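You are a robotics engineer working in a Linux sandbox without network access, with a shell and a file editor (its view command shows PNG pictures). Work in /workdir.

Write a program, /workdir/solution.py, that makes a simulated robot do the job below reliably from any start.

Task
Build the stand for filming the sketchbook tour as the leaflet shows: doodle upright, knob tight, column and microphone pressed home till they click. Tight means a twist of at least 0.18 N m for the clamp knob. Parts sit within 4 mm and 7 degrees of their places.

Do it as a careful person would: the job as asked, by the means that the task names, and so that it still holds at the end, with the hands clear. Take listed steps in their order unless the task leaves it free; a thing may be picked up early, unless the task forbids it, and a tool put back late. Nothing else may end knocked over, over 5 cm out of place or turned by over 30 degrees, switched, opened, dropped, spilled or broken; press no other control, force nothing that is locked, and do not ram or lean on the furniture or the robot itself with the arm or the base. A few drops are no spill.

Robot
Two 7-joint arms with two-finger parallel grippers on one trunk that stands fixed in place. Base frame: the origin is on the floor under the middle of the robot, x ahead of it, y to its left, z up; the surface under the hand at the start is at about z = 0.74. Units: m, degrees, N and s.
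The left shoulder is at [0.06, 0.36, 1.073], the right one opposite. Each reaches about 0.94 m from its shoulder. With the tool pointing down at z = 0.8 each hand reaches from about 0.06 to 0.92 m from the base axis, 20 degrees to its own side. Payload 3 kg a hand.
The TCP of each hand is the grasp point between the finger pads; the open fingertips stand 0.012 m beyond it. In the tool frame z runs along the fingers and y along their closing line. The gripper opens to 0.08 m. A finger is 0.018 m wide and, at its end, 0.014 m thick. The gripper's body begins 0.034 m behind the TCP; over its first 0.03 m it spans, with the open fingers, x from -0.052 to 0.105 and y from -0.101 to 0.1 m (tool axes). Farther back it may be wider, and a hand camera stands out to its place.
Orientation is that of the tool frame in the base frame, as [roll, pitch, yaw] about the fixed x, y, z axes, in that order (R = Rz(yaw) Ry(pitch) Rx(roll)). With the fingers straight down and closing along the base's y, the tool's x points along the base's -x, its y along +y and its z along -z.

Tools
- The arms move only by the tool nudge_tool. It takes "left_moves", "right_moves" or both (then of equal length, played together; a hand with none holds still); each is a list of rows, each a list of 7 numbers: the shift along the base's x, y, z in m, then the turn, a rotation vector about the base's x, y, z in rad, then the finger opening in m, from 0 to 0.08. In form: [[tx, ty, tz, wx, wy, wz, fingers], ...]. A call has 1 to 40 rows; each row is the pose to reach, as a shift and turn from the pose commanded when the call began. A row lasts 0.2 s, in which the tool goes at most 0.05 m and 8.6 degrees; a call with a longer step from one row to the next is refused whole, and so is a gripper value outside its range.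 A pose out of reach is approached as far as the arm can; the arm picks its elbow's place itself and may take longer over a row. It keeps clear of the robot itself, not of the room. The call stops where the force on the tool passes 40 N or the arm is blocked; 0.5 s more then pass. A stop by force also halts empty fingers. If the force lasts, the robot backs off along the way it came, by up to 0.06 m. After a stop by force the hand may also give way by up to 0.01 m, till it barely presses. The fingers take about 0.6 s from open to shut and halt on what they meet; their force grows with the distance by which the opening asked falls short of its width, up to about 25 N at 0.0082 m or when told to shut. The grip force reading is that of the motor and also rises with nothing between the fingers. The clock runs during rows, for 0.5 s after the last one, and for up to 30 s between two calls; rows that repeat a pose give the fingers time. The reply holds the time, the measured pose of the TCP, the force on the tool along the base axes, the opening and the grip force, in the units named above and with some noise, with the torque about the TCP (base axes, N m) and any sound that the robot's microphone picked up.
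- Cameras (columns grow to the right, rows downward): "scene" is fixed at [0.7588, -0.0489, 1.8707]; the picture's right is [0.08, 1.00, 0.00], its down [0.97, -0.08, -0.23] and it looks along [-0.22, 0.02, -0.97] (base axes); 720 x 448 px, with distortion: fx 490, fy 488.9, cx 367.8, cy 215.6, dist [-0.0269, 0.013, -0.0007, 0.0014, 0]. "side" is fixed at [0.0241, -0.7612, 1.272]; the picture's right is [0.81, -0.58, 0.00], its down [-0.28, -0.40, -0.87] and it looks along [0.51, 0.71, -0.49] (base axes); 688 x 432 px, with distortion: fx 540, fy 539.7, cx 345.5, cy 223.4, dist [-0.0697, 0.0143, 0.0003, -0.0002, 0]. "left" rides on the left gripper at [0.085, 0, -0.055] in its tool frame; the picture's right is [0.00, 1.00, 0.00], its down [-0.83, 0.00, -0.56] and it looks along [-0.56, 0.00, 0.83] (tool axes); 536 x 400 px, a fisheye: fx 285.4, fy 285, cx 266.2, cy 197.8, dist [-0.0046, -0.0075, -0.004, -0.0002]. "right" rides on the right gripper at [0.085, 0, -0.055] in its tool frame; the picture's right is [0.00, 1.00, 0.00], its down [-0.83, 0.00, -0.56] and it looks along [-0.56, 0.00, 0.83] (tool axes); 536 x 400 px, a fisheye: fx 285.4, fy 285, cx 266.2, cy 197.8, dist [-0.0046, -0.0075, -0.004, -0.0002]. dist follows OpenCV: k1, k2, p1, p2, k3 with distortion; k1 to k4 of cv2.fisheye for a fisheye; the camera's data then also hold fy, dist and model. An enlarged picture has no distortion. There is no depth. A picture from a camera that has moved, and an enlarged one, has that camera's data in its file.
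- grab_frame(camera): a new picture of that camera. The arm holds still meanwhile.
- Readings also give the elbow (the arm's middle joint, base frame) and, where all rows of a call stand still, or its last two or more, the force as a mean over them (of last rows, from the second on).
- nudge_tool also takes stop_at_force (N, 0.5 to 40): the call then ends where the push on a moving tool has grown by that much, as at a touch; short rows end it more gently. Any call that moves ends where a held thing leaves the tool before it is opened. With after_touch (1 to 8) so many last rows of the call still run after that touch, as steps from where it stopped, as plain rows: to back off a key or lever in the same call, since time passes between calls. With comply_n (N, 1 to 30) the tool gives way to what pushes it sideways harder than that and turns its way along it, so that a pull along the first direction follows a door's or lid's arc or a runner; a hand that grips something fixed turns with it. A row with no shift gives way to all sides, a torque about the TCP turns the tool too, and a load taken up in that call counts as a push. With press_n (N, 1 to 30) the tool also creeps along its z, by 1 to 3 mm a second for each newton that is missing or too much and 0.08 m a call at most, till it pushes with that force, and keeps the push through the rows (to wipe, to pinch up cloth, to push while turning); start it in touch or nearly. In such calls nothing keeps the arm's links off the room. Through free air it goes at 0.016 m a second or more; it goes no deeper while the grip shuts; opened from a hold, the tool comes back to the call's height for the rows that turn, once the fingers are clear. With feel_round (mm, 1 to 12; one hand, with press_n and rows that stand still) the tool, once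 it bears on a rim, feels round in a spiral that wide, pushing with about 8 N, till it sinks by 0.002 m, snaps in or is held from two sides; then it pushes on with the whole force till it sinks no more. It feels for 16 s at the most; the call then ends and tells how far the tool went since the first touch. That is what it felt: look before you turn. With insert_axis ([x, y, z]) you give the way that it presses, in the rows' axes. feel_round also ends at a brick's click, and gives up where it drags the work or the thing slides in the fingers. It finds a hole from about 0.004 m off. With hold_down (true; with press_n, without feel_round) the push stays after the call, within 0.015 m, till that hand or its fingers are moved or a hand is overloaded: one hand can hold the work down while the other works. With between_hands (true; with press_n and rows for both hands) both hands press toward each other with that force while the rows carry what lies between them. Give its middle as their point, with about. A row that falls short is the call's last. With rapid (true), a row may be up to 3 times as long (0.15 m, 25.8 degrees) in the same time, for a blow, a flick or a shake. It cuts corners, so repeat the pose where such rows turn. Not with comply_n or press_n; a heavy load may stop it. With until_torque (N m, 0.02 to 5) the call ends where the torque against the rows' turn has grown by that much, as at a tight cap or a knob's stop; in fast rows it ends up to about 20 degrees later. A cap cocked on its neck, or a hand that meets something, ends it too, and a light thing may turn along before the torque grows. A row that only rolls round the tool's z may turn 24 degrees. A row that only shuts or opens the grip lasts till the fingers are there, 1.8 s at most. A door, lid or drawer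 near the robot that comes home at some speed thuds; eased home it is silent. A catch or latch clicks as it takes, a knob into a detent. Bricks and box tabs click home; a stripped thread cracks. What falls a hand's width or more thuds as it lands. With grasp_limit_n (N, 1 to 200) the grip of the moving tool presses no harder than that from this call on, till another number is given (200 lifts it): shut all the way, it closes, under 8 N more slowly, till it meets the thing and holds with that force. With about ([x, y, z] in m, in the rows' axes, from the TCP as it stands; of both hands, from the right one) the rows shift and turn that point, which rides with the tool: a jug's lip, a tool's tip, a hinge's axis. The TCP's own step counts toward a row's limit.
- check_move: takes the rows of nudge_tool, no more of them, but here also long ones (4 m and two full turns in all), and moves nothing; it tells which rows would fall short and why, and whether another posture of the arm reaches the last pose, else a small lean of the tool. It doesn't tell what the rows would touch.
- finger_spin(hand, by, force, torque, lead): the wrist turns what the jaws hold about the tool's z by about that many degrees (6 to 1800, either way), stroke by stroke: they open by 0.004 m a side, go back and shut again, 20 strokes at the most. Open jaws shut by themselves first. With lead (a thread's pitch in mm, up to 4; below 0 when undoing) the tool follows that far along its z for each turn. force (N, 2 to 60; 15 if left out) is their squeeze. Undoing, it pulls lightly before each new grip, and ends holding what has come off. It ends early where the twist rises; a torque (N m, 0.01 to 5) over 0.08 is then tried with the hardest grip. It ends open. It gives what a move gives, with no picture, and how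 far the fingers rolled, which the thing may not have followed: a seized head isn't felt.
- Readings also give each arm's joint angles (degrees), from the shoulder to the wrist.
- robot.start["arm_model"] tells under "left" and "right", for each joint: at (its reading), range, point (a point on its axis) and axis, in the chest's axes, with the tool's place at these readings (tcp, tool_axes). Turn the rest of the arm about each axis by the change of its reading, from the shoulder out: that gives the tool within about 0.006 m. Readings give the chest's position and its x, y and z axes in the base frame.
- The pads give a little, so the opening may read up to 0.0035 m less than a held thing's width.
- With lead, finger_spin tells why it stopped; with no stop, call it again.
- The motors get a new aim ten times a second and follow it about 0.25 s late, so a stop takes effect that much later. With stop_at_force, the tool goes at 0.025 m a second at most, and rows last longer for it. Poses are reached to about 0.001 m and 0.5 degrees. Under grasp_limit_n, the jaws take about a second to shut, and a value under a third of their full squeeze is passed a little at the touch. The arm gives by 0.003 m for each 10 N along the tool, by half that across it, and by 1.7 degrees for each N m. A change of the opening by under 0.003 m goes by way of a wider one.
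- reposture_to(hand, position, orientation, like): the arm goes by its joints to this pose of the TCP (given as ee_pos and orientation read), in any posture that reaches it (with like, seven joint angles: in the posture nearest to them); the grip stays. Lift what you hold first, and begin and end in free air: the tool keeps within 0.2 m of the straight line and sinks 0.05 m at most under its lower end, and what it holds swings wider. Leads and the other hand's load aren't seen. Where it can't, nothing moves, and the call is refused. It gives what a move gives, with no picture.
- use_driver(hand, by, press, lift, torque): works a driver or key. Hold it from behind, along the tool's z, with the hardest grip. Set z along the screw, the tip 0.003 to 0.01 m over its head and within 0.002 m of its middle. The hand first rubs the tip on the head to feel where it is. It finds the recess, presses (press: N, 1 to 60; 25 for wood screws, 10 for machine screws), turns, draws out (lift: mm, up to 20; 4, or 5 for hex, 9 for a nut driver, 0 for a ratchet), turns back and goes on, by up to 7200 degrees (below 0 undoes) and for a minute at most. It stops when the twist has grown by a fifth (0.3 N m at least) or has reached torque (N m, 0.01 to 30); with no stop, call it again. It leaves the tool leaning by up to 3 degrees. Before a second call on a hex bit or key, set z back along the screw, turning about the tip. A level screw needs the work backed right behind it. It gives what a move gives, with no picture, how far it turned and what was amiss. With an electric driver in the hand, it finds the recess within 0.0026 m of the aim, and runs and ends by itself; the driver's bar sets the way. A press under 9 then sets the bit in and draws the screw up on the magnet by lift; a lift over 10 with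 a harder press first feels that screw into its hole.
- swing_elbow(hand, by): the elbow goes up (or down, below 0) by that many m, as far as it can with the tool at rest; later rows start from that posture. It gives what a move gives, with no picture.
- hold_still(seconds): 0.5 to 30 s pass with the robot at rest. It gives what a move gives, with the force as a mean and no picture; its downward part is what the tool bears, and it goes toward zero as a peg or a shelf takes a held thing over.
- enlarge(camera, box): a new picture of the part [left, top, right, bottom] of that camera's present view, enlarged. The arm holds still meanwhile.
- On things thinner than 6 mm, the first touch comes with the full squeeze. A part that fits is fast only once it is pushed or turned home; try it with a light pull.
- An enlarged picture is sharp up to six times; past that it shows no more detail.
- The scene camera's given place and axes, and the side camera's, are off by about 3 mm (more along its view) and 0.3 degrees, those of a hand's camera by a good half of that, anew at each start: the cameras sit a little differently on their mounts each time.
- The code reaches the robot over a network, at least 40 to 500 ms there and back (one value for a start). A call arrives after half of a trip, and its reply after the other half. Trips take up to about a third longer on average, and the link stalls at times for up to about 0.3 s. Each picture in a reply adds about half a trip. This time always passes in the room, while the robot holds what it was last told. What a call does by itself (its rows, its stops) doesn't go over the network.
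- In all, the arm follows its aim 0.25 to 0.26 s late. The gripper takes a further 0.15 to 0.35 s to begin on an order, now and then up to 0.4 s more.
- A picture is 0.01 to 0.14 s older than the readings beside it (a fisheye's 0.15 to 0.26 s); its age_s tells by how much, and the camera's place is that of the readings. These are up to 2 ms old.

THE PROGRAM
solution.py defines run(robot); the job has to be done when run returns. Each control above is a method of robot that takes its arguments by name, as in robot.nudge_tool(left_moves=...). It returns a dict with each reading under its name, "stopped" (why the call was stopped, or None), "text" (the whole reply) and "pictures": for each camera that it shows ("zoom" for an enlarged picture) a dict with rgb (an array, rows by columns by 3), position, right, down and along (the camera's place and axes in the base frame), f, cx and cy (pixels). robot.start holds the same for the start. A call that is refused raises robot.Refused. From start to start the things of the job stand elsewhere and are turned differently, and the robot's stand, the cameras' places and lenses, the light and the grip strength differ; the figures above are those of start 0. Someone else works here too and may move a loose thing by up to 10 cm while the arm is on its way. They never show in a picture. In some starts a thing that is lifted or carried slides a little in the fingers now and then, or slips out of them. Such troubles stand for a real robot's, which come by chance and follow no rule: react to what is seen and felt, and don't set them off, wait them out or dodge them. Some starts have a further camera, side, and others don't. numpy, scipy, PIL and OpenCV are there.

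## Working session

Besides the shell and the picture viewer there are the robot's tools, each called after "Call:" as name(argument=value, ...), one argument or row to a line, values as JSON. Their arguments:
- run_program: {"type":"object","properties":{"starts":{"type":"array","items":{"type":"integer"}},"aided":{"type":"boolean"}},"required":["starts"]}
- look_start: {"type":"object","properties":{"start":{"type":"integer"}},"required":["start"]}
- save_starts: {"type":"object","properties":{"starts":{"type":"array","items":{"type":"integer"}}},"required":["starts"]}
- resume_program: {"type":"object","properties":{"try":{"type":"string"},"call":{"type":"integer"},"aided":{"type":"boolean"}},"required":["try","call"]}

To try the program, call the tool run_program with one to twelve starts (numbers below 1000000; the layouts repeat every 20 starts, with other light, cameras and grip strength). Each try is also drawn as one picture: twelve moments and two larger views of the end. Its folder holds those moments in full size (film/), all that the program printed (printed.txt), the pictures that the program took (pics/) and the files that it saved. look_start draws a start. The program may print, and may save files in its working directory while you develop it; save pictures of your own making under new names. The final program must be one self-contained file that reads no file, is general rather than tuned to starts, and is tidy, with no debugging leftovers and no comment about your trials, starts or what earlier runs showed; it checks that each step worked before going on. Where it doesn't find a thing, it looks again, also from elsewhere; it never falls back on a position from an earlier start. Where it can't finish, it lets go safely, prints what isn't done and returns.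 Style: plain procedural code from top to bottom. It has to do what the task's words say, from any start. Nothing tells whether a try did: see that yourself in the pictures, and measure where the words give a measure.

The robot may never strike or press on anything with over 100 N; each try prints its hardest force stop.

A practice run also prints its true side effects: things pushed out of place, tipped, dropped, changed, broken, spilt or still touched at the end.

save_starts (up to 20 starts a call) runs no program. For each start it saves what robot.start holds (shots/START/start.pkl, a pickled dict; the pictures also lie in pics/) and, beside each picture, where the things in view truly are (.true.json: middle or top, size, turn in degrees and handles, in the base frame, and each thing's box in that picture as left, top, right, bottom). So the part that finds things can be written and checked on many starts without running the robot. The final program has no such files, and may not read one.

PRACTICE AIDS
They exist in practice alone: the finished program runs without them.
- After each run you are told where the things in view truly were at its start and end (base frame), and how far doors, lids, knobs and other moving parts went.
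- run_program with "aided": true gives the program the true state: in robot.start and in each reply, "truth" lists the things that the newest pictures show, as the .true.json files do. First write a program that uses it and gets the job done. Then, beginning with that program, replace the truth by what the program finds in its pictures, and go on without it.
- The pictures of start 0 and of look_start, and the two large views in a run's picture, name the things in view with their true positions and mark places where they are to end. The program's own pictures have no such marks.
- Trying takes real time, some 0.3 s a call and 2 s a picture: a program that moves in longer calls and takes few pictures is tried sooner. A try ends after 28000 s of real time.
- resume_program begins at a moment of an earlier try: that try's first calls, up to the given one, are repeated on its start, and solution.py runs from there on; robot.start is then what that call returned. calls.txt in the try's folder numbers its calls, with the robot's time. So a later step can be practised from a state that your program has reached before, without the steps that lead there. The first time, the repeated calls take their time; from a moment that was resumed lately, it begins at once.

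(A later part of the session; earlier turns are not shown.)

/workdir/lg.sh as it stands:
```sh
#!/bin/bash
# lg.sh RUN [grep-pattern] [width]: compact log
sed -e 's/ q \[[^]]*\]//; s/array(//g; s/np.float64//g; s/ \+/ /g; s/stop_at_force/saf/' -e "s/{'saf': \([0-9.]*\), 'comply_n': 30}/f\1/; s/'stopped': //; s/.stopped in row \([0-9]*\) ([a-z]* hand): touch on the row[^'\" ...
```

Call:
run_program(
  starts=[43,46,48,51,52,53,54,55],
  aided=true,
)

```text
start 43: the program ran to its end; ended at 1290 s after 473 calls; force stops 0; side effects: none; picture: runs/021_start43/film.png
truly, at the start (base frame, m): long spacer middle [0.813, 0.063, 0.77], turned -15.0 degrees; ring light middle [0.573, 0.383, 0.757], turned -90.0 degrees; short spacer middle [0.512, -0.005, 0.758], turned -123.0 degrees; camera arm middle [0.744, -0.278, 0.757], turned -28.0 degrees; small camera middle [0.499, 0.163, 0.758], turned 152.0 degrees; battery pack middle [0.551, 0.279, 0.761], turned -38.0 degrees; book rest middle [0.613, -0.192, 0.756], turned -92.0 degrees; open doodle book middle [0.513, -0.298, 0.758], turned -92.0 degrees; square column middle [0.72, 0.332, 0.763], turned -98.0 degrees; clamp knob middle [0.806, -0.153, 0.749], turned 28.0 degrees; microphone middle [0.702, -0.081, 0.761], turned 75.0 degrees; stand parts board middle [0.61, 0.325, 0.749], turned -90.0 degrees; stand parts board middle [0.616, -0.232, 0.747], turned -92.0 degrees; filming stand base middle [0.66, 0.05, 0.762], turned -90.0 degrees; yellow t-shirt middle [0.811, -0.528, 0.777], its own corners (two of the hem, then the upper outer ends) [[0.73, -0.484, 0.742], [0.898, -0.459, 0.752], [0.876, -0.514, 0.741], [0.776, -0.529, 0.741]], the middle of its top edge [0.898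, -0.589, 0.746], 19% lying open
truly, at the end (base frame, m): long spacer middle [0.73, 0.05, 0.818], turned 0.0 degrees; ring light middle [0.662, 0.05, 0.859], turned -90.0 degrees; short spacer middle [0.731, 0.05, 0.888], turned -90.0 degrees; camera arm middle [0.675, 0.05, 0.916], turned -90.0 degrees; small camera middle [0.631, 0.049, 0.917], turned -90.0 degrees; battery pack middle [0.716, -0.012, 0.766], turned 90.0 degrees; book rest middle [0.63, 0.051, 0.766], turned -90.0 degrees; open doodle book middle [0.63, 0.051, 0.776], turned -90.0 degrees; square column middle [0.73, 0.05, 0.847], turned -90.0 degrees; clamp knob middle [0.73, 0.05, 0.936], turned 39.0 degrees; microphone middle [0.683, 0.05, 0.936], turned 85.0 degrees
Setback: there is no clear way for the left arm
Setback: there is no clear way for the left arm
Setback: the knob is no longer between the fingers
The stand is built.

start 46: the program ran to its end; ended at 1095 s after 418 calls; force stops 0; side effects: none; picture: runs/021_start46/film.png
truly, at the start (base frame, m): long spacer middle [0.349, -0.086, 0.77], turned 141.0 degrees; ring light middle [0.461, 0.283, 0.757], turned -92.0 degrees; short spacer middle [0.779, -0.393, 0.758], turned 8.0 degrees; camera arm middle [0.629, -0.313, 0.757], turned -146.0 degrees; small camera middle [0.489, 0.116, 0.765], turned -178.0 degrees; battery pack middle [0.377, 0.007, 0.75], turned 106.0 degrees; book rest middle [0.459, -0.252, 0.756], turned -167.0 degrees; open doodle book middle [0.41, -0.395, 0.758], turned -90.0 degrees; square column middle [0.606, 0.228, 0.763], turned -118.0 degrees; clamp knob middle [0.452, -0.512, 0.749], turned -122.0 degrees; microphone middle [0.677, -0.182, 0.761], turned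 -56.0 degrees; stand parts board middle [0.496, 0.224, 0.749], turned -92.0 degrees; stand parts board middle [0.51, -0.325, 0.747], turned -90.0 degrees; filming stand base middle [0.56, -0.05, 0.762], turned -90.0 degrees; filming stand leaflet middle [0.829, 0.032, 0.873], turned -90.0 degrees
truly, at the end (base frame, m): long spacer middle [0.63, -0.05, 0.818], turned 180.0 degrees; ring light middle [0.561, -0.05, 0.859], turned -90.0 degrees; short spacer middle [0.63, -0.051, 0.887], turned 90.0 degrees; camera arm middle [0.574, -0.05, 0.916], turned -90.0 degrees; small camera middle [0.531, -0.05, 0.917], turned -90.0 degrees; battery pack middle [0.615, -0.112, 0.766], turned 89.0 degrees; book rest middle [0.531, -0.05, 0.766], turned -90.0 degrees; open doodle book middle [0.531, -0.05, 0.776], turned -90.0 degrees; square column middle [0.63, -0.05, 0.847], turned -90.0 degrees; clamp knob middle [0.63, -0.05, 0.936], turned -157.0 degrees; microphone middle [0.582, -0.05, 0.936], turned 27.0 degrees
Setback: the fingers met something on their way to the microphone
Setback: the fingers met something on their way to the microphone
The stand is built.

start 48: the program ran to its end; ended at 1015 s after 418 calls; force stops 0; side effects: none; picture: runs/021_start48/film.png
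truly, at the start (base frame, m): long spacer middle [0.339, -0.386, 0.77], turned -171.0 degrees; ring light middle [0.429, 0.361, 0.757], turned -64.0 degrees; short spacer middle [0.454, -0.39, 0.758], turned 131.0 degrees; camera arm middle [0.551, -0.205, 0.757], turned -17.0 degrees; small camera middle [0.341, -0.043, 0.758], turned 158.0 degrees; battery pack middle [0.352, 0.042, 0.75], turned 164.0 degrees; book rest middle [0.383, -0.174, 0.756], turned 69.0 degrees; open doodle book middle [0.36, -0.295, 0.758], turned -90.0 degrees; square column middle [0.55, 0.308, 0.763], turned -110.0 degrees; clamp knob middle [0.741, -0.22, 0.749], turned -30.0 degrees; microphone middle [0.583, -0.341, 0.767], turned -95.0 degrees; filming stand leaflet middle [0.732, 0.04, 0.873], turned -89.0 degrees; filming stand base middle [0.51, 0.05, 0.762], turned -90.0 degrees; yellow t-shirt middle [0.661, -0.528, 0.777], its own corners (two of the hem, then the upper outer ends) [[0.58, -0.484, 0.742], [0.748, -0.459, 0.752], [0.726, -0.514, 0.741], [0.626, -0.529, 0.741]], the middle of its top edge [0.748, -0.589, 0.746], 19% lying open; stand parts board middle [0.46, -0.225, 0.747], turned -90.0 degrees; stand parts board middle [0.44, 0.301, 0.749], turned -90.0 degrees
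truly, at the end (base frame, m): long spacer middle [0.58, 0.05, 0.818], turned -90.0 degrees; ring light middle [0.512, 0.05, 0.859], turned -90.0 degrees; short spacer middle [0.581, 0.05, 0.888], turned -180.0 degrees; camera arm middle [0.525, 0.05, 0.916], turned -90.0 degrees; small camera middle [0.481, 0.05, 0.917], turned -90.0 degrees; battery pack middle [0.566, -0.011, 0.766], turned 90.0 degrees; book rest middle [0.481, 0.05, 0.766], turned 90.0 degrees; open doodle book middle [0.481, 0.049, 0.776], turned -90.0 degrees; square column middle [0.58, 0.05, 0.847], turned -90.0 degrees; clamp knob middle [0.58, 0.05, 0.936], turned 150.0 degrees; microphone middle [0.533, 0.05, 0.936], turned -66.0 degrees
Setback: the ring light is no longer between the fingers
The stand is built.

start 51: the program ran to its end; ended at 923 s after 358 calls; force stops 0; side effects: none; picture: runs/021_start51/film.png
truly, at the start (base frame, m): long spacer middle [0.422, -0.2, 0.77], turned -102.0 degrees; ring light middle [0.503, 0.208, 0.757], turned -91.0 degrees; short spacer middle [0.593, -0.581, 0.758], turned -72.0 degrees; camera arm middle [0.696, -0.342, 0.757], turned 88.0 degrees; small camera middle [0.555, 0.079, 0.765], turned -91.0 degrees; battery pack middle [0.743, 0.09, 0.75], turned -44.0 degrees; book rest middle [0.564, -0.322, 0.756], turned 94.0 degrees; open doodle book middle [0.46, -0.445, 0.758], turned -90.0 degrees; square column middle [0.649, 0.154, 0.763], turned -118.0 degrees; clamp knob middle [0.807, -0.456, 0.749], turned 160.0 degrees; microphone middle [0.762, -0.196, 0.761], turned -117.0 degrees; stand parts board middle [0.56, -0.375, 0.747], turned -90.0 degrees; stand parts board middle [0.539, 0.149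, 0.749], turned -91.0 degrees; filming stand base middle [0.61, -0.1, 0.762], turned -90.0 degrees; filming stand leaflet middle [0.89, -0.1, 0.873], turned -90.0 degrees; yellow t-shirt middle [0.761, -0.679, 0.777], its own corners (two of the hem, then the upper outer ends) [[0.68, -0.634, 0.742], [0.848, -0.61, 0.752], [0.826, -0.664, 0.741], [0.726, -0.68, 0.741]], the middle of its top edge [0.848, -0.739, 0.746], 19% lying open
truly, at the end (base frame, m): long spacer middle [0.68, -0.1, 0.818], turned 0.0 degrees; ring light middle [0.611, -0.1, 0.859], turned -90.0 degrees; short spacer middle [0.68, -0.1, 0.888], turned 0.0 degrees; camera arm middle [0.625, -0.1, 0.916], turned -90.0 degrees; small camera middle [0.581, -0.1, 0.917], turned -90.0 degrees; battery pack middle [0.665, -0.162, 0.766], turned -91.0 degrees; book rest middle [0.581, -0.1, 0.766], turned 90.0 degrees; open doodle book middle [0.581, -0.1, 0.776], turned -90.0 degrees; square column middle [0.68, -0.1, 0.847], turned -90.0 degrees; clamp knob middle [0.68, -0.1, 0.936], turned 170.0 degrees; microphone middle [0.632, -0.1, 0.936], turned -64.0 degrees
The stand is built.

start 52: the program ran to its end; ended at 967 s after 376 calls; force stops 0; side effects: none; picture: runs/021_start52/film.png
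truly, at the start (base frame, m): long spacer middle [0.678, -0.404, 0.77], turned -151.0 degrees; ring light middle [0.503, 0.386, 0.757], turned -79.0 degrees; short spacer middle [0.473, -0.015, 0.758], turned 77.0 degrees; camera arm middle [0.747, -0.191, 0.757], turned -142.0 degrees; small camera middle [0.548, 0.202, 0.764], turned -30.0 degrees; battery pack middle [0.802, 0.327, 0.75], turned -11.0 degrees; book rest middle [0.603, -0.165, 0.756], turned -89.0 degrees; open doodle book middle [0.51, -0.277, 0.758], turned -89.0 degrees; square column middle [0.719, 0.313, 0.763], turned -84.0 degrees; clamp knob middle [0.516, -0.189, 0.755], turned 82.0 degrees; microphone middle [0.815, -0.327, 0.761], turned 59.0 degrees; stand parts board middle [0.609, -0.205, 0.747], turned -89.0 degrees; filming stand base middle [0.66, 0.05, 0.762], turned -90.0 degrees; stand parts board middle [0.609, 0.313, 0.749], turned -93.0 degrees; yellow t-shirt middle [0.811, -0.529, 0.777], its own corners (two of the hem, then the upper outer ends) [[0.73, -0.484, 0.742], [0.898, -0.46, 0.752], [0.876, -0.514, 0.741], [0.776, -0.53, 0.741]], the middle of its top edge [0.898, -0.589, 0.746], 19% lying open; filming stand leaflet middle [0.934, 0.051, 0.873], turned -89.0 degrees
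truly, at the end (base frame, m): long spacer middle [0.73, 0.05, 0.818], turned -90.0 degrees; ring light middle [0.661, 0.051, 0.859], turned -90.0 degrees; short spacer middle [0.73, 0.05, 0.888], turned 90.0 degrees; camera arm middle [0.675, 0.05, 0.916], turned -90.0 degrees; small camera middle [0.631, 0.05, 0.917], turned 90.0 degrees; battery pack middle [0.715, -0.012, 0.766], turned 90.0 degrees; book rest middle [0.631, 0.051, 0.766], turned -90.0 degrees; open doodle book middle [0.631, 0.051, 0.776], turned -90.0 degrees; square column middle [0.73, 0.05, 0.847], turned -90.0 degrees; clamp knob middle [0.73, 0.05, 0.936], turned 48.0 degrees; microphone middle [0.682, 0.05, 0.936], turned 93.0 degrees
The stand is built.

start 53: the program ran to its end; ended at 866 s after 376 calls; force stops 0; side effects: none; picture: runs/021_start53/film.png
truly, at the start (base frame, m): long spacer middle [0.441, 0.068, 0.77], turned -30.0 degrees; ring light middle [0.499, 0.411, 0.757], turned -90.0 degrees; short spacer middle [0.543, -0.381, 0.758], turned -7.0 degrees; camera arm middle [0.733, -0.13, 0.751], turned 169.0 degrees; small camera middle [0.823, 0.42, 0.758], turned 33.0 degrees; battery pack middle [0.484, 0.263, 0.761], turned -55.0 degrees; book rest middle [0.718, -0.287, 0.75], turned 78.0 degrees; open doodle book middle [0.435, -0.221, 0.758], turned -91.0 degrees; square column middle [0.645, 0.36, 0.763], turned -102.0 degrees; clamp knob middle [0.518, -0.17, 0.755], turned -37.0 degrees; microphone middle [0.603, -0.065, 0.767], turned 69.0 degrees; stand parts board middle [0.537, -0.153, 0.747], turned -91.0 degrees; stand parts board middle [0.535, 0.353, 0.749], turned -90.0 degrees; filming stand base middle [0.61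, 0.1, 0.762], turned -90.0 degrees; filming stand leaflet middle [0.89, 0.1, 0.873], turned -90.0 degrees
truly, at the end (base frame, m): long spacer middle [0.68, 0.1, 0.818], turned 0.0 degrees; ring light middle [0.611, 0.1, 0.859], turned -90.0 degrees; short spacer middle [0.68, 0.1, 0.888], turned 90.0 degrees; camera arm middle [0.625, 0.1, 0.916], turned -90.0 degrees; small camera middle [0.581, 0.1, 0.917], turned 90.0 degrees; battery pack middle [0.666, 0.038, 0.766], turned -90.0 degrees; book rest middle [0.581, 0.101, 0.766], turned 90.0 degrees; open doodle book middle [0.581, 0.101, 0.776], turned -90.0 degrees; square column middle [0.68, 0.1, 0.847], turned -90.0 degrees; clamp knob middle [0.68, 0.1, 0.936], turned -23.0 degrees; microphone middle [0.632, 0.1, 0.936], turned 85.0 degrees
The stand is built.

start 54: the program ran to its end; ended at 829 s after 357 calls; force stops 0; side effects: none; picture: runs/021_start54/film.png
truly, at the start (base frame, m): long spacer middle [0.34, -0.354, 0.77], turned 115.0 degrees; ring light middle [0.489, 0.282, 0.757], turned -87.0 degrees; short spacer middle [0.364, -0.156, 0.758], turned 119.0 degrees; camera arm middle [0.589, -0.349, 0.757], turned -179.0 degrees; small camera middle [0.344, 0.235, 0.758], turned -96.0 degrees; battery pack middle [0.408, 0.133, 0.76], turned 77.0 degrees; book rest middle [0.506, -0.309, 0.756], turned -91.0 degrees; open doodle book middle [0.41, -0.396, 0.758], turned -90.0 degrees; square column middle [0.638, 0.237, 0.763], turned -81.0 degrees; clamp knob middle [0.76, -0.368, 0.749], turned -34.0 degrees; microphone middle [0.702, -0.273, 0.761], turned 139.0 degrees; stand parts board middle [0.51, -0.325, 0.747], turned -90.0 degrees;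 stand parts board middle [0.528, 0.226, 0.749], turned -87.0 degrees; filming stand base middle [0.56, -0.05, 0.762], turned -90.0 degrees; filming stand leaflet middle [0.844, 0.047, 0.873], turned -98.0 degrees
truly, at the end (base frame, m): long spacer middle [0.63, -0.05, 0.818], turned -90.0 degrees; ring light middle [0.561, -0.05, 0.859], turned -90.0 degrees; short spacer middle [0.63, -0.05, 0.887], turned -180.0 degrees; camera arm middle [0.574, -0.05, 0.916], turned -90.0 degrees; small camera middle [0.531, -0.05, 0.917], turned -90.0 degrees; battery pack middle [0.616, -0.111, 0.766], turned -90.0 degrees; book rest middle [0.531, -0.049, 0.766], turned -90.0 degrees; open doodle book middle [0.531, -0.049, 0.776], turned -90.0 degrees; square column middle [0.63, -0.05, 0.847], turned -90.0 degrees; clamp knob middle [0.63, -0.05, 0.936], turned -79.0 degrees; microphone middle [0.582, -0.05, 0.936], turned 173.0 degrees
The stand is built.

start 55: the program ran to its end; ended at 844 s after 387 calls; force stops 0; side effects: none; picture: runs/021_start55/film.png
truly, at the start (base frame, m): long spacer middle [0.519, -0.07, 0.776], turned 107.0 degrees; ring light middle [0.529, 0.422, 0.757], turned -92.0 degrees; short spacer middle [0.579, -0.337, 0.758], turned 40.0 degrees; camera arm middle [0.644, -0.218, 0.757], turned -118.0 degrees; small camera middle [0.452, 0.158, 0.758], turned -134.0 degrees; battery pack middle [0.467, 0.332, 0.76], turned -55.0 degrees; book rest middle [0.417, 0.039, 0.75], turned -94.0 degrees; open doodle book middle [0.46, -0.245, 0.758], turned -90.0 degrees; square column middle [0.674, 0.367, 0.763], turned -93.0 degrees; clamp knob middle [0.521, -0.234, 0.755], turned 115.0 degrees;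 microphone middle [0.858, -0.149, 0.761], turned 162.0 degrees; stand parts board middle [0.56, -0.175, 0.747], turned -90.0 degrees; filming stand base middle [0.61, 0.1, 0.762], turned -90.0 degrees; stand parts board middle [0.564, 0.363, 0.749], turned -92.0 degrees; yellow t-shirt middle [0.761, -0.478, 0.777], its own corners (two of the hem, then the upper outer ends) [[0.68, -0.434, 0.742], [0.848, -0.409, 0.752], [0.826, -0.464, 0.741], [0.726, -0.479, 0.741]], the middle of its top edge [0.848, -0.539, 0.746], 19% lying open; filming stand leaflet middle [0.857, 0.206, 0.873], turned -93.0 degrees
truly, at the end (base frame, m): long spacer middle [0.68, 0.1, 0.818], turned 179.0 degrees; ring light middle [0.611, 0.1, 0.859], turned -90.0 degrees; short spacer middle [0.68, 0.1, 0.888], turned 90.0 degrees; camera arm middle [0.624, 0.1, 0.916], turned -90.0 degrees; small camera middle [0.581, 0.1, 0.917], turned -90.0 degrees; battery pack middle [0.665, 0.038, 0.766], turned -90.0 degrees; book rest middle [0.58, 0.1, 0.766], turned -90.0 degrees; open doodle book middle [0.58, 0.1, 0.776], turned -90.0 degrees; square column middle [0.68, 0.1, 0.847], turned -90.0 degrees; clamp knob middle [0.68, 0.1, 0.936], turned 120.0 degrees; microphone middle [0.632, 0.1, 0.936], turned -162.0 degrees
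The stand is built.
```

```bash
cd /workdir; for s in 43 46 48; do echo "--- $s"; ./lg.sh 021_start$s 'SETBACK|repos|=====|ASIDE|cpu' 170 | head -50; done
```

```text
--- 43
survey {'left': [0.7, 0.9, -4.7], 'right': [1.2, -0.1, -2.1], 'scene': [-4.5, 2.0, -6.2]} {'left': [1.13, 1.1 , 1.14]), 'right': [1.22, 1.21, 1.25])} cpu 72
===== battery at call 63 cpu 72
===== rest at call 89 cpu 77
===== book at call 115 cpu 82
===== column at call 137 cpu 85
===== long spacer at call 168 cpu 93
plan long spacer ('left', 'ASIDE', 'cost 3.1', 'tcp', [-0., -0., 50.]), 'pick', [-13., -1., -7.]), 'place', [-90., -8., 0.]), 'fall', (0.0))
plan long spacer ('left', 'ASIDE', 'cost 3.1', 'tcp', [-0., -0., 50.]), 'pick', [-14., -2., -7.]), 'place', [-90., -8., 0.]), 'fall', (0.0))
 #174 t394.1 repos l 0 {'position': [0.45, 0.25, 1.12], 'orientation': [180.0, 0.0, 135.0], 'like': [15.757093655731644, -27.005375529431202, 0.004247161658616674, 138.65
SETBACK there is no clear way for the left arm
plan long spacer ('left', 'ASIDE', 'cost 3.1', 'tcp', [-0., -0., 50.]), 'pick', [-14., -2., -7.]), 'place', [-90., -8., 0.]), 'fall', (0.0))
plan long spacer ('left', 'ASIDE', 'cost 3.1', 'tcp', [-0., -0., 50.]), 'pick', [-14., -2., -7.]), 'place', [-90., -8., 0.]), 'fall', (0.0))
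 #197 t509.0 repos l 0 {'position': [0.45, 0.25, 1.12], 'orientation': [180.0, 0.0, 135.0], 'like': [15.757093655731644, -27.005375529431202, 0.004247161658616674, 138.65
SETBACK there is no clear way for the left arm
plan long spacer ('left', 'ASIDE', 'cost 3.1', 'tcp', [-0., 0., 50.]), 'pick', [-14., -2., -7.]), 'place', [-45., -5., -5.]), 'fall', (0.0))
plan long spacer ('left', 'ASIDE', 'cost 3.4', 'tcp', [-0., -0., 55.]), 'pick', [-14., -2., -7.]), 'place', [-45., -5., -5.]), 'fall', (0.0))
plan long spacer ('left', 'ASIDE', 'cost 3.1', 'tcp', [-0., 0., 50.]), 'pick', [-15., -2., -7.]), 'place', [-45., -5., -5.]), 'fall', (0.0))
===== ring light at call 264 cpu 251
===== short spacer at call 299 cpu 261
 #302 t781.0 repos l 0 {'position': [0.27, 0.62, 1.1], 'orientation': [179.99999999999997, 0.0, -150.0], 'like': [-51.049674038254636, -40.34818951106382, 0.0149589490819
===== arm at call 328 cpu 264
===== knob at call 354 cpu 271
SETBACK the knob is no longer between the fingers
 #368 t924.9 repos r 0 {'position': [0.27, -0.62, 1.1], 'orientation': [-179.99999999999997, 0.0, 150.0], 'like': [-51.09541246635769, -40.41828864841326, -0.016697825414
===== microphone at call 410 cpu 293
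===== camera at call 432 cpu 295
 #473 t1289.3 repos l 0 {'position': [0.27, 0.62, 1.1], 'orientation': [179.99999999999997, 0.0, -150.0], 'like': [-51.049674038254636, -40.34818951106382, 0.014958949081
cpu 298
--- 46
survey {'left': [1.5, -2.2, -1.5], 'right': [2.1, -0.5, -0.4], 'scene': [0.1, -4.6, -4.7]} {'left': [1.41, 1.34, 1.24]), 'right': [2.35, 2.05, 1.85])} cpu 69
===== battery at call 55 cpu 69
===== rest at call 79 cpu 72
===== book at call 101 cpu 80
===== column at call 124 cpu 85
===== long spacer at call 156 cpu 94
 #159 t338.1 repos l 0 {'position': [0.27, 0.62, 1.1], 'orientation': [179.99999999999997, 0.0, -150.0], 'like': [-51.02344155482384, -40.36204978456309, 0.02352961443265
===== ring light at call 184 cpu 96
===== short spacer at call 213 cpu 106
===== arm at call 238 cpu 108
===== knob at call 263 cpu 116
===== microphone at call 292 cpu 126
SETBACK the fingers met something on their way to the microphone
SETBACK the fingers met something on their way to the microphone
 #357 t972.6 repos r 0 {'position': [0.45, -0.25, 1.12], 'orientation': [-180.0, 0.0, -135.0], 'like': [15.736729720567725, -27.0400108893375, -0.014454765594482949, 138.
===== camera at call 376 cpu 194
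cpu 197
--- 48
survey {'left': [-1.1, 0.1, -2.5], 'right': [0.6, -1.3, -1.0], 'scene': [-5.3, 3.2, -0.4]} {'left': [1.32, 1.2 , 1.16]), 'right': [1.08, 1.09, 1.12])} cpu 66
===== battery at call 49 cpu 66
===== rest at call 73 cpu 68
===== book at call 95 cpu 73
===== column at call 124 cpu 78
===== long spacer at call 156 cpu 89
===== ring light at call 186 cpu 92
SETBACK the ring light is no longer between the fingers
===== short spacer at call 244 cpu 129
 #248 t515.2 repos l 0 {'position': [0.27, 0.62, 1.1], 'orientation': [179.99999999999997, 0.0, -150.0], 'like': [-51.03900290281945, -40.369024146943005, 0.0171013923299
===== arm at call 272 cpu 132
===== knob at call 299 cpu 139
plan knob ('right', 'ASIDE', 'cost 9.3', 'tcp', [-0.6, 3.2, 16.6]), 'pick', [-120., 26., -15.]), 'place', [100., -30., -5.]), 'fall', (0.0))
plan knob ('right', 'ASIDE', 'cost 8.9', 'tcp', [-3.5, 3. , 15.6]), 'pick', [-119., 39., -22.]), 'place', [140., -29., -34.]), 'fall', (0.0))
plan knob ('right', 'ASIDE', 'cost 9.1', 'tcp', [-0.6, 3.2, 16.6]), 'pick', [-120., 26., -15.]), 'place', [100., -30., -5.]), 'fall', (0.0))
plan knob ('right', 'ASIDE', 'cost 9.0', 'tcp', [-0.6, 3.2, 16.6]), 'pick', [-121., 26., -15.]), 'place', [100., -30., -5.]), 'fall', (0.0))
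===== microphone at call 354 cpu 164
===== camera at call 379 cpu 166
cpu 169
```

View /workdir/runs/021_start53/film.png

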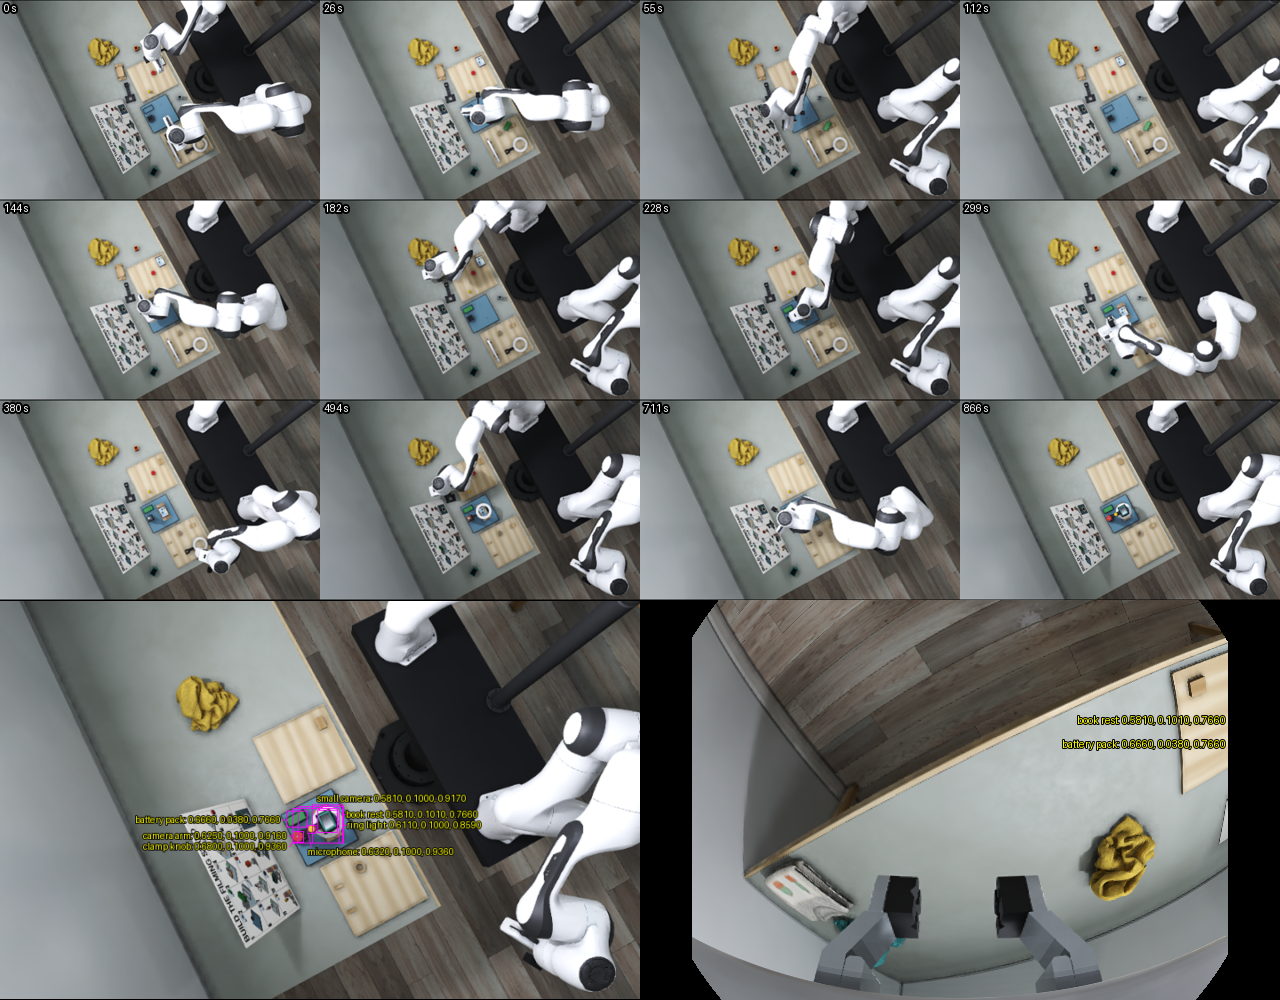

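```bash
cd /workdir; cat dev/p1b_parts.py
```

```text
def sleeve(colour, height):
    return square([colour, colour, colour, 'hole'], [(8.7, 0), (13, 0), (13, height), (8.7, height), (8.7, 0)])


def pin(low, high, x, y):
    return turned('steel', [(2.9, low), (2.9, high - 1.5), (1.9, high), (0, high)], x, y)


def brackets(colour, a, b, thick, long, low, high, x=0.0):
    """Four corner angles."""
    out = []
    for sx, sy in [(1, 1), (1, -1), (-1, 1), (-1, -1)]:
        out.append(block(colour, thick / 2, long / 2, low, high, x + sx * (a - thick / 2), sy * (b - long / 2)))
        out.append(block(colour, (long - thick) / 2, thick / 2, low, high,
                         x + sx * (a - (long + thick) / 2), sy * (b - thick / 2)))
    return out


def leaning_sheet(colour, half_width, foot, top, height):
    _, rings = block(colour, 1.5, half_width, 0, height)
    rings[..., 0] += foot * MM + rings[..., 2] * (top - foot) / height
    return colour, rings


def gripper_model(opening):
    """The fingers and the palm as they hide things from the hand's camera, in the tool frame."""
    half = opening / MM / 2
    levels = [(11.5, 10, 27, -38), (11.5, 10, 27, -23), (9.5, 7, 15.5, -5.1), (9.5, 0, 15.5, -5), (9.5, 0, 15.5, 11.5)]
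    fingers = [tapered('black', [(-x, x, side * (half + inner), side * (half + outer), z)
                                 for x, inner, outer, z in levels]) for side in (1, -1)]
    return build_model(fingers + [block('grey', 21, 100, -90, -36)], 20)


# Every part has its origin on its underside, and the axes that it has in the finished stand:
# z up, x from the book toward the column.
BOARD = [block('board', 140, 130, 0, 6), block('board', 140, 2, 6, 10, y=128), block('board', 140, 2, 6, 10, y=-128)]
SOLIDS = {
    'base': [block('black', 100, 100, 0, 13.7, r=2), block('blue', 98, 98, 13.7, 14.3),
             square('black', [(0, 14.3), (19, 14.3), (19, 43.6), (10.3, 43.6), (8.8, 41.2), (8.8, 14.4)], 70.7),
             solid('black', [(35.1, 18.2, 0, 14.3), (35.1, 18.2, 0, 21.6), (34.6, 17.5, 0, 21.6), (32.5, 15.3, 0, 18.5),
                             (32.5, 15.3, 0, 14.3)], 55.2, -62.1),
             pin(14.3, 22, -30, 51.4), pin(14.3, 22, -30, -51.4)],
    'battery': [pillow('green', 32, 15, 0, 20, 2.7)],
    'rest': [block('wood', 29.1, 59.3, 0, 9, r=4), block('wood', 22.2, 34.9, 9, 17.2),
             *[turned('hole', [(3.7, 9), (3.7, 9.1), (0, 9.1)], 0, y) for y in (51.5, -51.5)],
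             *brackets('wood', 29.2, 41.9, 3.8, 12, 9, 20.2)],
    'book': [block('purple', 24.5, 37, 0, 2.2, r=3), block('page', 22.5, 31.1, 2.2, 6.5)],
    'column': [square('steel', [(0, 0), (6.5, 0), (8, 2.6), (8, 26.3), (12.8, 26.3), (12.8, 30.2), (7.6, 30.2),
                                (7.6, 161.3), (5.6, 167.6), (0, 167.6)]),
               turned('steel', [(2.9, 167.6), (2.9, 177), (1.4, 179.3), (0, 179.3)])],
    'long spacer': [sleeve('grey', 60)],
    'ring light': [sleeve('black', 22), block('black', 19, 7.8, 0, 11.3, -32),
                   turned('white', [(34, 2.9), (50.1, 2.9), (50.1, 11.3), (34, 11.3), (34, 2.9)], -99.8)],
    'short spacer': [sleeve('orange', 35)],
    'arm': [sleeve('black', 22), block('black', 31, 10.8, 0, 10, -44), pin(10, 16.8, -48, 0),
            solid('black', [(12.4, 12.4, 12.4, 0), (25, 33.1, 2, 0), (25, 33.1, 2, 4.4), (12.4, 12.4, 12.4, 4.4),
                            (12.4, 12.4, 12.4, 0)], -100.3),
            *brackets('black', 24.6, 32.6, 2.4, 12.3, 4.4, 10, -100.3)],
    'knob': [turned('red', [(3.3, 6), (3.3, 0), (12, 0), (12, 6)]), fluted('red', [(3.4, 6), (16, 6), (16, 18), (3.4, 18), (3.4, 6)])],
    'microphone': [turned('black', [(0, 0), (8, 0), (8, 20)]),
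                   turned('yellow', [(0, 20), (8.6, 20), (10.6, 23), (10.6, 34), (9.7, 37.3), (7.8, 39.6), (4.6, 41.3),
                                     (0, 42)])],
    'camera': [turned('black', [(0, 0), (11.4, 0), (11.4, 10.4)]), pillow('teal', 20.1, 28, 10.4, 36.5, 4.3),
               block('black', 15.1, 22, 36.5, 36.7)],
    'left board': BOARD + [block('board', 16, 5, 6, 15, 110, 45), block('board', 16, 5, 6, 15, 110, -45),
                           block('board', 22, 12, 6, 14, -85, -75),
                           turned('board', [(19, 6), (19, 18), (12, 18), (12, 6)], 19, -70)],
    'right board': BOARD + [block('board', 15, 22, 6, 14, -100.5, -72)],
    'leaflet': [leaning_sheet('paper', 210, -95, 57, 265)],
}

# Ranges of log(red / green), log(blue / green) and log brightness, where the table top has TABLE_COLOUR.
TABLE_COLOUR = np.array([135.0, 138.0, 125.0])
COLOURS = {
    'black': [(-0.10, 0.10), (-0.15, 0.05), (2.6, 4.2)],
    'blue': [(-0.36, -0.16), (0.02, 0.15), (4.1, 5.2)],
    'board': [(0.04, 0.16), (-0.34, -0.16), (4.5, 5.4)],
    'green': [(-1.20, -0.42), (-0.95, -0.38), (3.3, 4.9)],
    'grey': [(-0.06, 0.05), (-0.11, 0.03), (3.4, 4.85)],
    'hole': [(-0.20, 0.80), (-0.70, 0.05), (2.6, 4.3)],
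    'orange': [(0.42, 1.00), (-0.95, -0.33), (3.2, 5.1)],
    'page': [(-0.28, 0.08), (-0.18, 0.14), (4.5, 5.6)],
    'paper': [(-0.04, 0.04), (-0.09, 0.00), (4.9, 5.6)],
    'purple': [(0.08, 0.35), (0.08, 0.50), (3.0, 4.5)],
    'red': [(0.70, 1.60), (-0.22, 0.03), (3.3, 5.0)],
    'steel': [(-0.04, 0.15), (-0.33, 0.03), (4.2, 5.7)],
    'teal': [(-0.90, -0.28), (-0.22, -0.02), (3.4, 4.9)],
    'white': [(-0.03, 0.03), (-0.09, 0.01), (4.9, 5.7)],
    'wood': [(0.11, 0.28), (-0.50, -0.26), (3.9, 5.2)],
    'yellow': [(0.08, 0.38), (-1.70, -0.80), (3.8, 5.3)],
}
SHADES = {'black': -1, 'blue': 1, 'white': 1, 'page': 1}
MODELS = {name: build_model(solids, 3.0 if 'board' in name else 5.0 if name == 'leaflet' else 1.5)
          for name, solids in SOLIDS.items()}
LEAFLET_PROP = build_model([leaning_sheet('paper', 200, 95, 50, 230)], 10.0)
MODELS['leaflet']['shell'] = np.concatenate([MODELS['leaflet']['shell'], LEAFLET_PROP['shell']])

# Coarse models to search with. Of the leaflet only the lower part may be in the picture.
SKETCHES = {name: [build_model(solids, 1.8 + 60 * MODELS[name]['radius'])] for name, solids in SOLIDS.items()}
SKETCHES['leaflet'].append(build_model([leaning_sheet('paper', 210, -95, -38, 100)], 12.0))

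# Turn about z (degrees) after which a thing looks the same; 0 for round ones.
PERIOD = {'base': 360, 'battery': 180, 'rest': 180, 'book': 180, 'column': 90, 'long spacer': 90, 'ring light': 360,
          'short spacer': 90, 'arm': 360, 'knob': 40, 'microphone': 0, 'camera': 180, 'left board': 360,
          'right board': 360, 'leaflet': 360}

# The turns (degrees) in which a part can rest other than upright.
TUMBLES = {'battery': [(90, 0, 0)], 'rest': [(180, 0, 0)], 'book': [(180, 0, 0)], 'column': [(90, 0, 0)],
           'long spacer': [(90, 0, 0)], 'ring light': [(179.9, 0, 6.5)], 'short spacer': [(90, 0, 0)],
           'arm': [(179.8, 0, 8.6)], 'knob': [(90, 0, 0), (180, 0, 0)], 'microphone': [(84, 0, 0)],
           'camera': [(32, 0, 0), (0, 51, 0), (90, 0, 0), (0, 90, 0), (180, 0, 0)]}
```

```bash
cd /workdir; awk '/===== long spacer/,/===== ring/' runs/021_start43/log.txt | cut -c1-230 | sed 's/array(//g; s/np.float64//g' | head -70
```

```text
===== long spacer at call 168 cpu 93
plan long spacer ('left', 'stand', 'cost 16.4', 'tcp', [ 0., -0., 55.]), 'pick', [-13.,  -1.,  -7.]), 'place', [-90.,  -7.,   0.]), 'fall', (64.5)) 1.4s
plan long spacer ('left', 'ASIDE', 'cost 3.1', 'tcp', [-0., -0., 50.]), 'pick', [-13.,  -1.,  -7.]), 'place', [-90.,  -8.,   0.]), 'fall', (0.0)) 0.1s
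plan long spacer ('right', 'stand', 'cost 8.0', 'tcp', [-5.7, -0. , 60.7]), 'pick', [ 90., -45.,   0.]), 'place', [180.,   0., -45.]), 'fall', (0.0)) 0.2s
  #170 t357.6 nudge l 24  [810.9 143.6 941.1 -13.   -0.4  -7.5] F [-0.1, -1.1, -0.7] o 0.0801 q [16 47  0 69 -2 57  4] 
fit recognise long spacer v [171] x4 score 0.74 moved [-0.03 -0.21 -1.53] [ 0.08  0.02 -1.55] err [ 0.1  0.4 -1.2] 0.2s
fit recognise long spacer v [171] x4 score 0.72 moved [ 0.05 -0.15 -1.87] [-0.39  0.2  -1.62] err [ 0.2  0.4 -1.5] 0.2s
fit refresh_neighbours leaflet v [171] x1 score 0.57 moved [-4.06  3.62 -0.  ] [0.   0.   0.01] err  0.1s
plan long spacer ('left', 'ASIDE', 'cost 3.1', 'tcp', [-0., -0., 50.]), 'pick', [-14.,  -2.,  -7.]), 'place', [-90.,  -8.,   0.]), 'fall', (0.0)) 0.4s
  #173 t393.1 nudge l 21 {'stop_at_force': 10} [ 451.3  249.4 1119.6  -44.7   -0.1   -0.1] F [0.2, 0.4, 0.2] o 0.04 q [ 14 -27   2 139   1  68 -30] 
  #174 t394.1 repos l 0 {'position': [0.45, 0.25, 1.12], 'orientation': [180.0, 0.0, 135.0], 'like': [15.757093655731644, -27.005375529431202, 0.004247161658616674, 138.65481315600664, -0.0037281259807317455, 68.35124955206697, -2
SETBACK there is no clear way for the left arm
  #176 t427.9 nudge l 13  [ 267.8  618.2 1102.2   30.1    0.1   -0.1] F [0.2, 1.2, 0.5] o 0.04 q [-25 -44 -22 151 -16  72  -6] 
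fit take_stock long spacer v [None] x1 score 0.73 moved [0.56 0.18 0.02] [ 1.   -0.09  0.65] err [ 0.6  0.6 -1.2] 0.0s
fit take_stock ring light v [None] x1 score 0.72 moved [0.5  0.13 0.63] [ 0.54 -1.02 -0.48] err [0.8 1.6 1.4] 0.0s
fit take_stock short spacer v [None] x1 score 0.84 moved [-0.03 -0.    0.09] [-0.08  0.09  0.15] err [-1.4  0.  -0.2] 0.0s
fit take_stock arm v [None] x1 score 0.65 moved [ 0.08 -0.08 -0.13] [0.21 0.08 0.14] err [-1.4 -2.2  0.5] 0.0s
fit take_stock knob v [None] x1 score 0.45 moved [-0.06 -1.08  0.08] [ 0.24 -0.03 -0.23] err [ 0.4 -0.9 -0. ] 0.0s
fit take_stock microphone v [None] x1 score 0.79 moved [ 0.01 -0.01 -0.06] [-0.11 -0.08  0.01] err [-0.6 -0.5  0.1] 0.0s
fit take_stock camera v [None] x1 score 0.25 moved [-0.59  0.45 -0.17] [-0.02 -0.2   0.06] err [0.  1.3 0.4] 0.0s
sight camera scene [('0.25', [0.499, 0.164, 0.761], 1.0), ('0.22', [0.5, 0.165, 0.761], -1.0)] 13.6s
  #187 t452.2 nudge l 20  [752.6 137.7 920.8 -49.7  -7.4  -6.4] F [-0.3, 0.5, -0.3] o 0.08 q [ 15  36   2  90   5  45 -36] 
  #190 t458.9 nudge l 24  [737.4 -28.4 906.   49.7  15.2 -13.2] F [0.8, 1.0, 0.3] o 0.08 q [ 47  55 -22  64  -2  61  85] 
fit recognise long spacer v [188, 191] x4 score 0.86 moved [-0.33  1.    1.15] [ 0.09 -0.    0.11] err [-0.2  1.4 -0. ] 0.5s
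plan long spacer ('left', 'stand', 'cost 16.4', 'tcp', [ 0., -0., 55.]), 'pick', [-14.,  -2.,  -7.]), 'place', [-90.,  -7.,   0.]), 'fall', (64.5)) 2.8s
plan long spacer ('left', 'ASIDE', 'cost 3.1', 'tcp', [-0., -0., 50.]), 'pick', [-14.,  -2.,  -7.]), 'place', [-90.,  -8.,   0.]), 'fall', (0.0)) 0.6s
plan long spacer ('right', 'stand', 'cost 8.0', 'tcp', [-5.7, -0. , 60.7]), 'pick', [ 90., -45.,   0.]), 'place', [180.,   0., -45.]), 'fall', (0.0)) 0.3s
  #193 t468.4 nudge l 17  [812.2 144.6 938.4 -14.3  -1.3  -7.3] F [-0.3, 0.8, 0.4] o 0.08 q [19 47 -4 69  3 56  1] 
fit recognise long spacer v [194] x4 score 0.75 moved [ 0.25 -1.1  -1.08] [ 0.07  0.02 -0.14] err [ 0.   0.3 -1.1] 0.2s
fit recognise long spacer v [194] x4 score 0.74 moved [ 0.25 -1.09 -1.11] [ 0.04  0.03 -0.16] err [ 0.   0.3 -1.1] 0.2s
fit refresh_neighbours leaflet v [194] x1 score 0.55 moved [-0.08 -0.31  0.  ] [-0.    0.    0.02] err  0.1s
plan long spacer ('left', 'ASIDE', 'cost 3.1', 'tcp', [-0., -0., 50.]), 'pick', [-14.,  -2.,  -7.]), 'place', [-90.,  -8.,   0.]), 'fall', (0.0)) 0.4s
  #196 t507.8 nudge l 21 {'stop_at_force': 10} [ 450.4  251.9 1120.1  -44.9   -0.3    0.1] F [-0.8, 0.6, 0.6] o 0.0398 q [ 20 -27  -4 139  -2  68 -28] 
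  #197 t509.0 repos l 0 {'position': [0.45, 0.25, 1.12], 'orientation': [180.0, 0.0, 135.0], 'like': [15.757093655731644, -27.005375529431202, 0.004247161658616674, 138.65481315600664, -0.0037281259807317455, 68.35124955206697, -2
SETBACK there is no clear way for the left arm
  #199 t542.7 nudge l 13  [ 270.6  619.9 1097.6   29.9    0.3    0.1] F [-0.6, 0.2, -0.3] o 0.0398 q [-25 -44 -22 151 -16  71  -6] 
fit take_stock long spacer v [None] x1 score 0.72 moved [0.59 0.18 0.02] [ 0.86 -0.06  0.61] err [ 0.6  0.5 -1.1] 0.0s
fit take_stock ring light v [None] x1 score 0.72 moved [0.5  0.13 0.63] [ 0.54 -1.01 -0.48] err [0.8 1.6 1.4] 0.0s
fit take_stock short spacer v [None] x1 score 0.86 moved [-0.06  0.02  0.09] [-0.02  0.18  0.16] err [-1.4  0.1 -0.2] 0.0s
fit take_stock arm v [None] x1 score 0.65 moved [ 0.07 -0.08 -0.12] [0.21 0.08 0.14] err [-1.4 -2.2  0.5] 0.0s
fit take_stock knob v [None] x1 score 0.45 moved [-0.04 -1.1   0.08] [ 0.22 -0.06 -0.23] err [ 0.4 -0.9 -0. ] 0.0s
fit take_stock microphone v [None] x1 score 0.78 moved [ 0.01 -0.01 -0.06] [-0.12 -0.07 -0.  ] err [-0.6 -0.5  0.1] 0.0s
fit take_stock camera v [None] x1 score 0.25 moved [-0.6   0.45 -0.17] [-0.03 -0.15  0.05] err [0.  1.3 0.4] 0.0s
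sight camera scene [('0.26', [0.499, 0.164, 0.761], 1.0), ('0.22', [0.5, 0.165, 0.761], -1.0)] 13.9s
  #210 t567.4 nudge l 20  [749.  134.8 925.7 -49.9  -7.6  -6.4] F [0.5, 0.2, 0.5] o 0.0801 q [ 15  36   2  91   6  45 -36] 
  #213 t574.3 nudge l 25  [737.3 -29.2 904.7  49.8  15.4 -12.9] F [-0.2, 0.3, 0.2] o 0.0801 q [ 47  55 -22  63  -3  62  86] 
fit recognise long spacer v [211, 214] x4 score 0.85 moved [-0.14  1.15  1.4 ] [ 0.06 -0.04  0.05] err [-0.1  1.4  0.3] 0.4s
plan long spacer ('left', 'stand', 'cost 16.4', 'tcp', [ 0., -0., 55.]), 'pick', [-14.,  -2.,  -7.]), 'place', [-90.,  -7.,   0.]), 'fall', (64.5)) 2.5s
plan long spacer ('left', 'ASIDE', 'cost 3.1', 'tcp', [-0.,  0., 50.]), 'pick', [-14.,  -2.,  -7.]), 'place', [-45.,  -5.,  -5.]), 'fall', (0.0)) 0.6s
plan long spacer ('right', 'stand', 'cost 8.0', 'tcp', [-5.7, -0. , 60.7]), 'pick', [135., -32., -32.]), 'place', [180.,   0., -45.]), 'fall', (0.0)) 0.3s
  #216 t583.4 nudge l 17  [810.6 147.  936.8 -14.2  -1.8  -7.3] F [0.3, -0.5, 0.2] o 0.0801 q [18 47 -4 70  3 56  0] 
fit recognise long spacer v [217] x4 score 0.73 moved [ 0.05 -1.2  -1.44] [ 0.08  0.02 -0.03] err [-0.1  0.2 -1.1] 0.2s
fit recognise long spacer v [217] x4 score 0.73 moved [-0.3  -0.76 -0.58] [ 0.01 -0.01 -0.23] err [-0.4  0.7 -0.3] 0.2s
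fit refresh_neighbours leaflet v [217] x1 score 0.57 moved [-0.1   0.01 -0.  ] [ 0.   -0.    0.01] err  0.1s
plan long spacer ('left', 'ASIDE', 'cost 3.4', 'tcp', [-0., -0., 55.]), 'pick', [-14.,  -2.,  -7.]), 'place', [-45.,  -5.,  -5.]), 'fall', (0.0)) 0.7s
  #219 t593.4 nudge l 8  [805.8  65.1 871.8 -14.5  -1.9  -7.2] F [0.5, 0.0, 0.3] o 0.0402 q [24 57 -3 61  2 54  7] 
fit recognise long spacer v [217, 220] x4 score 0.78 moved [-0.85  1.12  2.06] [ 0.01 -0.14 -0.52] err [-0.9  1.4  0.9] 0.5s
plan long spacer ('left', 'ASIDE', 'cost 3.1', 'tcp', [-0.,  0., 50.]), 'pick', [-15.,  -2.,  -7.]), 'place', [-45.,  -5.,  -5.]), 'fall', (0.0)) 0.6s
  #221 t596.5 nudge l 3  [805.8  65.1 871.9 -14.5  -1.9  -7.2] F [-0.5, -0.1, 0.2] o 0.0402 q [24 57 -3 61  2 54  7] 
  #222 t599.1 nudge l 9 {'stop_at_force': 6, 'comply_n': 30} [805.9  65.4 840.8 -15.   -1.9  -7.1] F [0.2, 0.5, 0.4] o 0.0402 q [23 60 -3 60  2 52  6] 
  #223 t600.3 nudge l 2 {'stop_at_force': 6, 'comply_n': 30} [805.1  66.4 840.  -15.   -1.9  -7.7] F [0.2, -0.7, 1.0] o 0.0402 q [24 60 -3 62  2 51  6] 
  #224 t601.5 nudge l 2 {'stop_at_force': 6, 'comply_n': 30} [805.1  66.4 840.2 -15.   -1.9  -7.7] F [0.3, -0.2, 0.0] o 0.0402 q [24 60 -3 62  2 51  6] 
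  #225 t605.1 nudge l 14 {'stop_at_force': 6, 'comply_n': 30} [812.9  64.5 791.  -15.   -1.9  -7.1] F [0.1, 0.6, 0.6] o 0.0402 q [23 68 -3 53  2 52  6] 
fit pick_up long spacer v [226] x1 score 0.83 moved [-0.04  0.23 -0.01] [-0.02 -0.01  0.21] err [-1.   1.6  0.9] 0.1s
  #227 t607.7 nudge l 3  [813.   64.4 791.2 -15.   -1.9  -7.1] F [0.6, -0.3, 0.1] o 0.0258 q [23 68 -3 53  2 52  6] 
fit measure_grip long spacer v [228] x1 score 0.85 moved [0.16 1.04 0.01] [ 0.03 -0.03  0.1 ] err [-0.7  0.7  0.9] 0.1s
  #229 t610.9 nudge l 9 {'stop_at_force': 12, 'comply_n': 30} [812.4  64.5 821.2 -15.   -1.9  -7.1] F [0.1, -0.1, 0.4] o 0.0258 q [23 64 -3 55  2 53  6] 
  #231 t619.2 nudge l 32  [ 539.7 -200.7  848.   -44.7   -5.1   -5.3] F [0.1, -0.8, -0.5] o 0.0258 q [ 43  46   8  86 -10  42  10] 
fit measure_grip long spacer v [232] x1 score 0.91 moved [ 0.1  -0.17  0.05] [ 0.01  0.11 -0.03] err [-0.5  1.7  0.6] 0.0s
  #233 t622.5 nudge l 9 {'stop_at_force': 4, 'comply_n': 30} [ 540.5 -200.8  816.8  -44.7   -5.    -5.2] F [0.6, -0.2, -1.3] o 0.0258 q [ 43  49   8  85 -10  39  11] 
```

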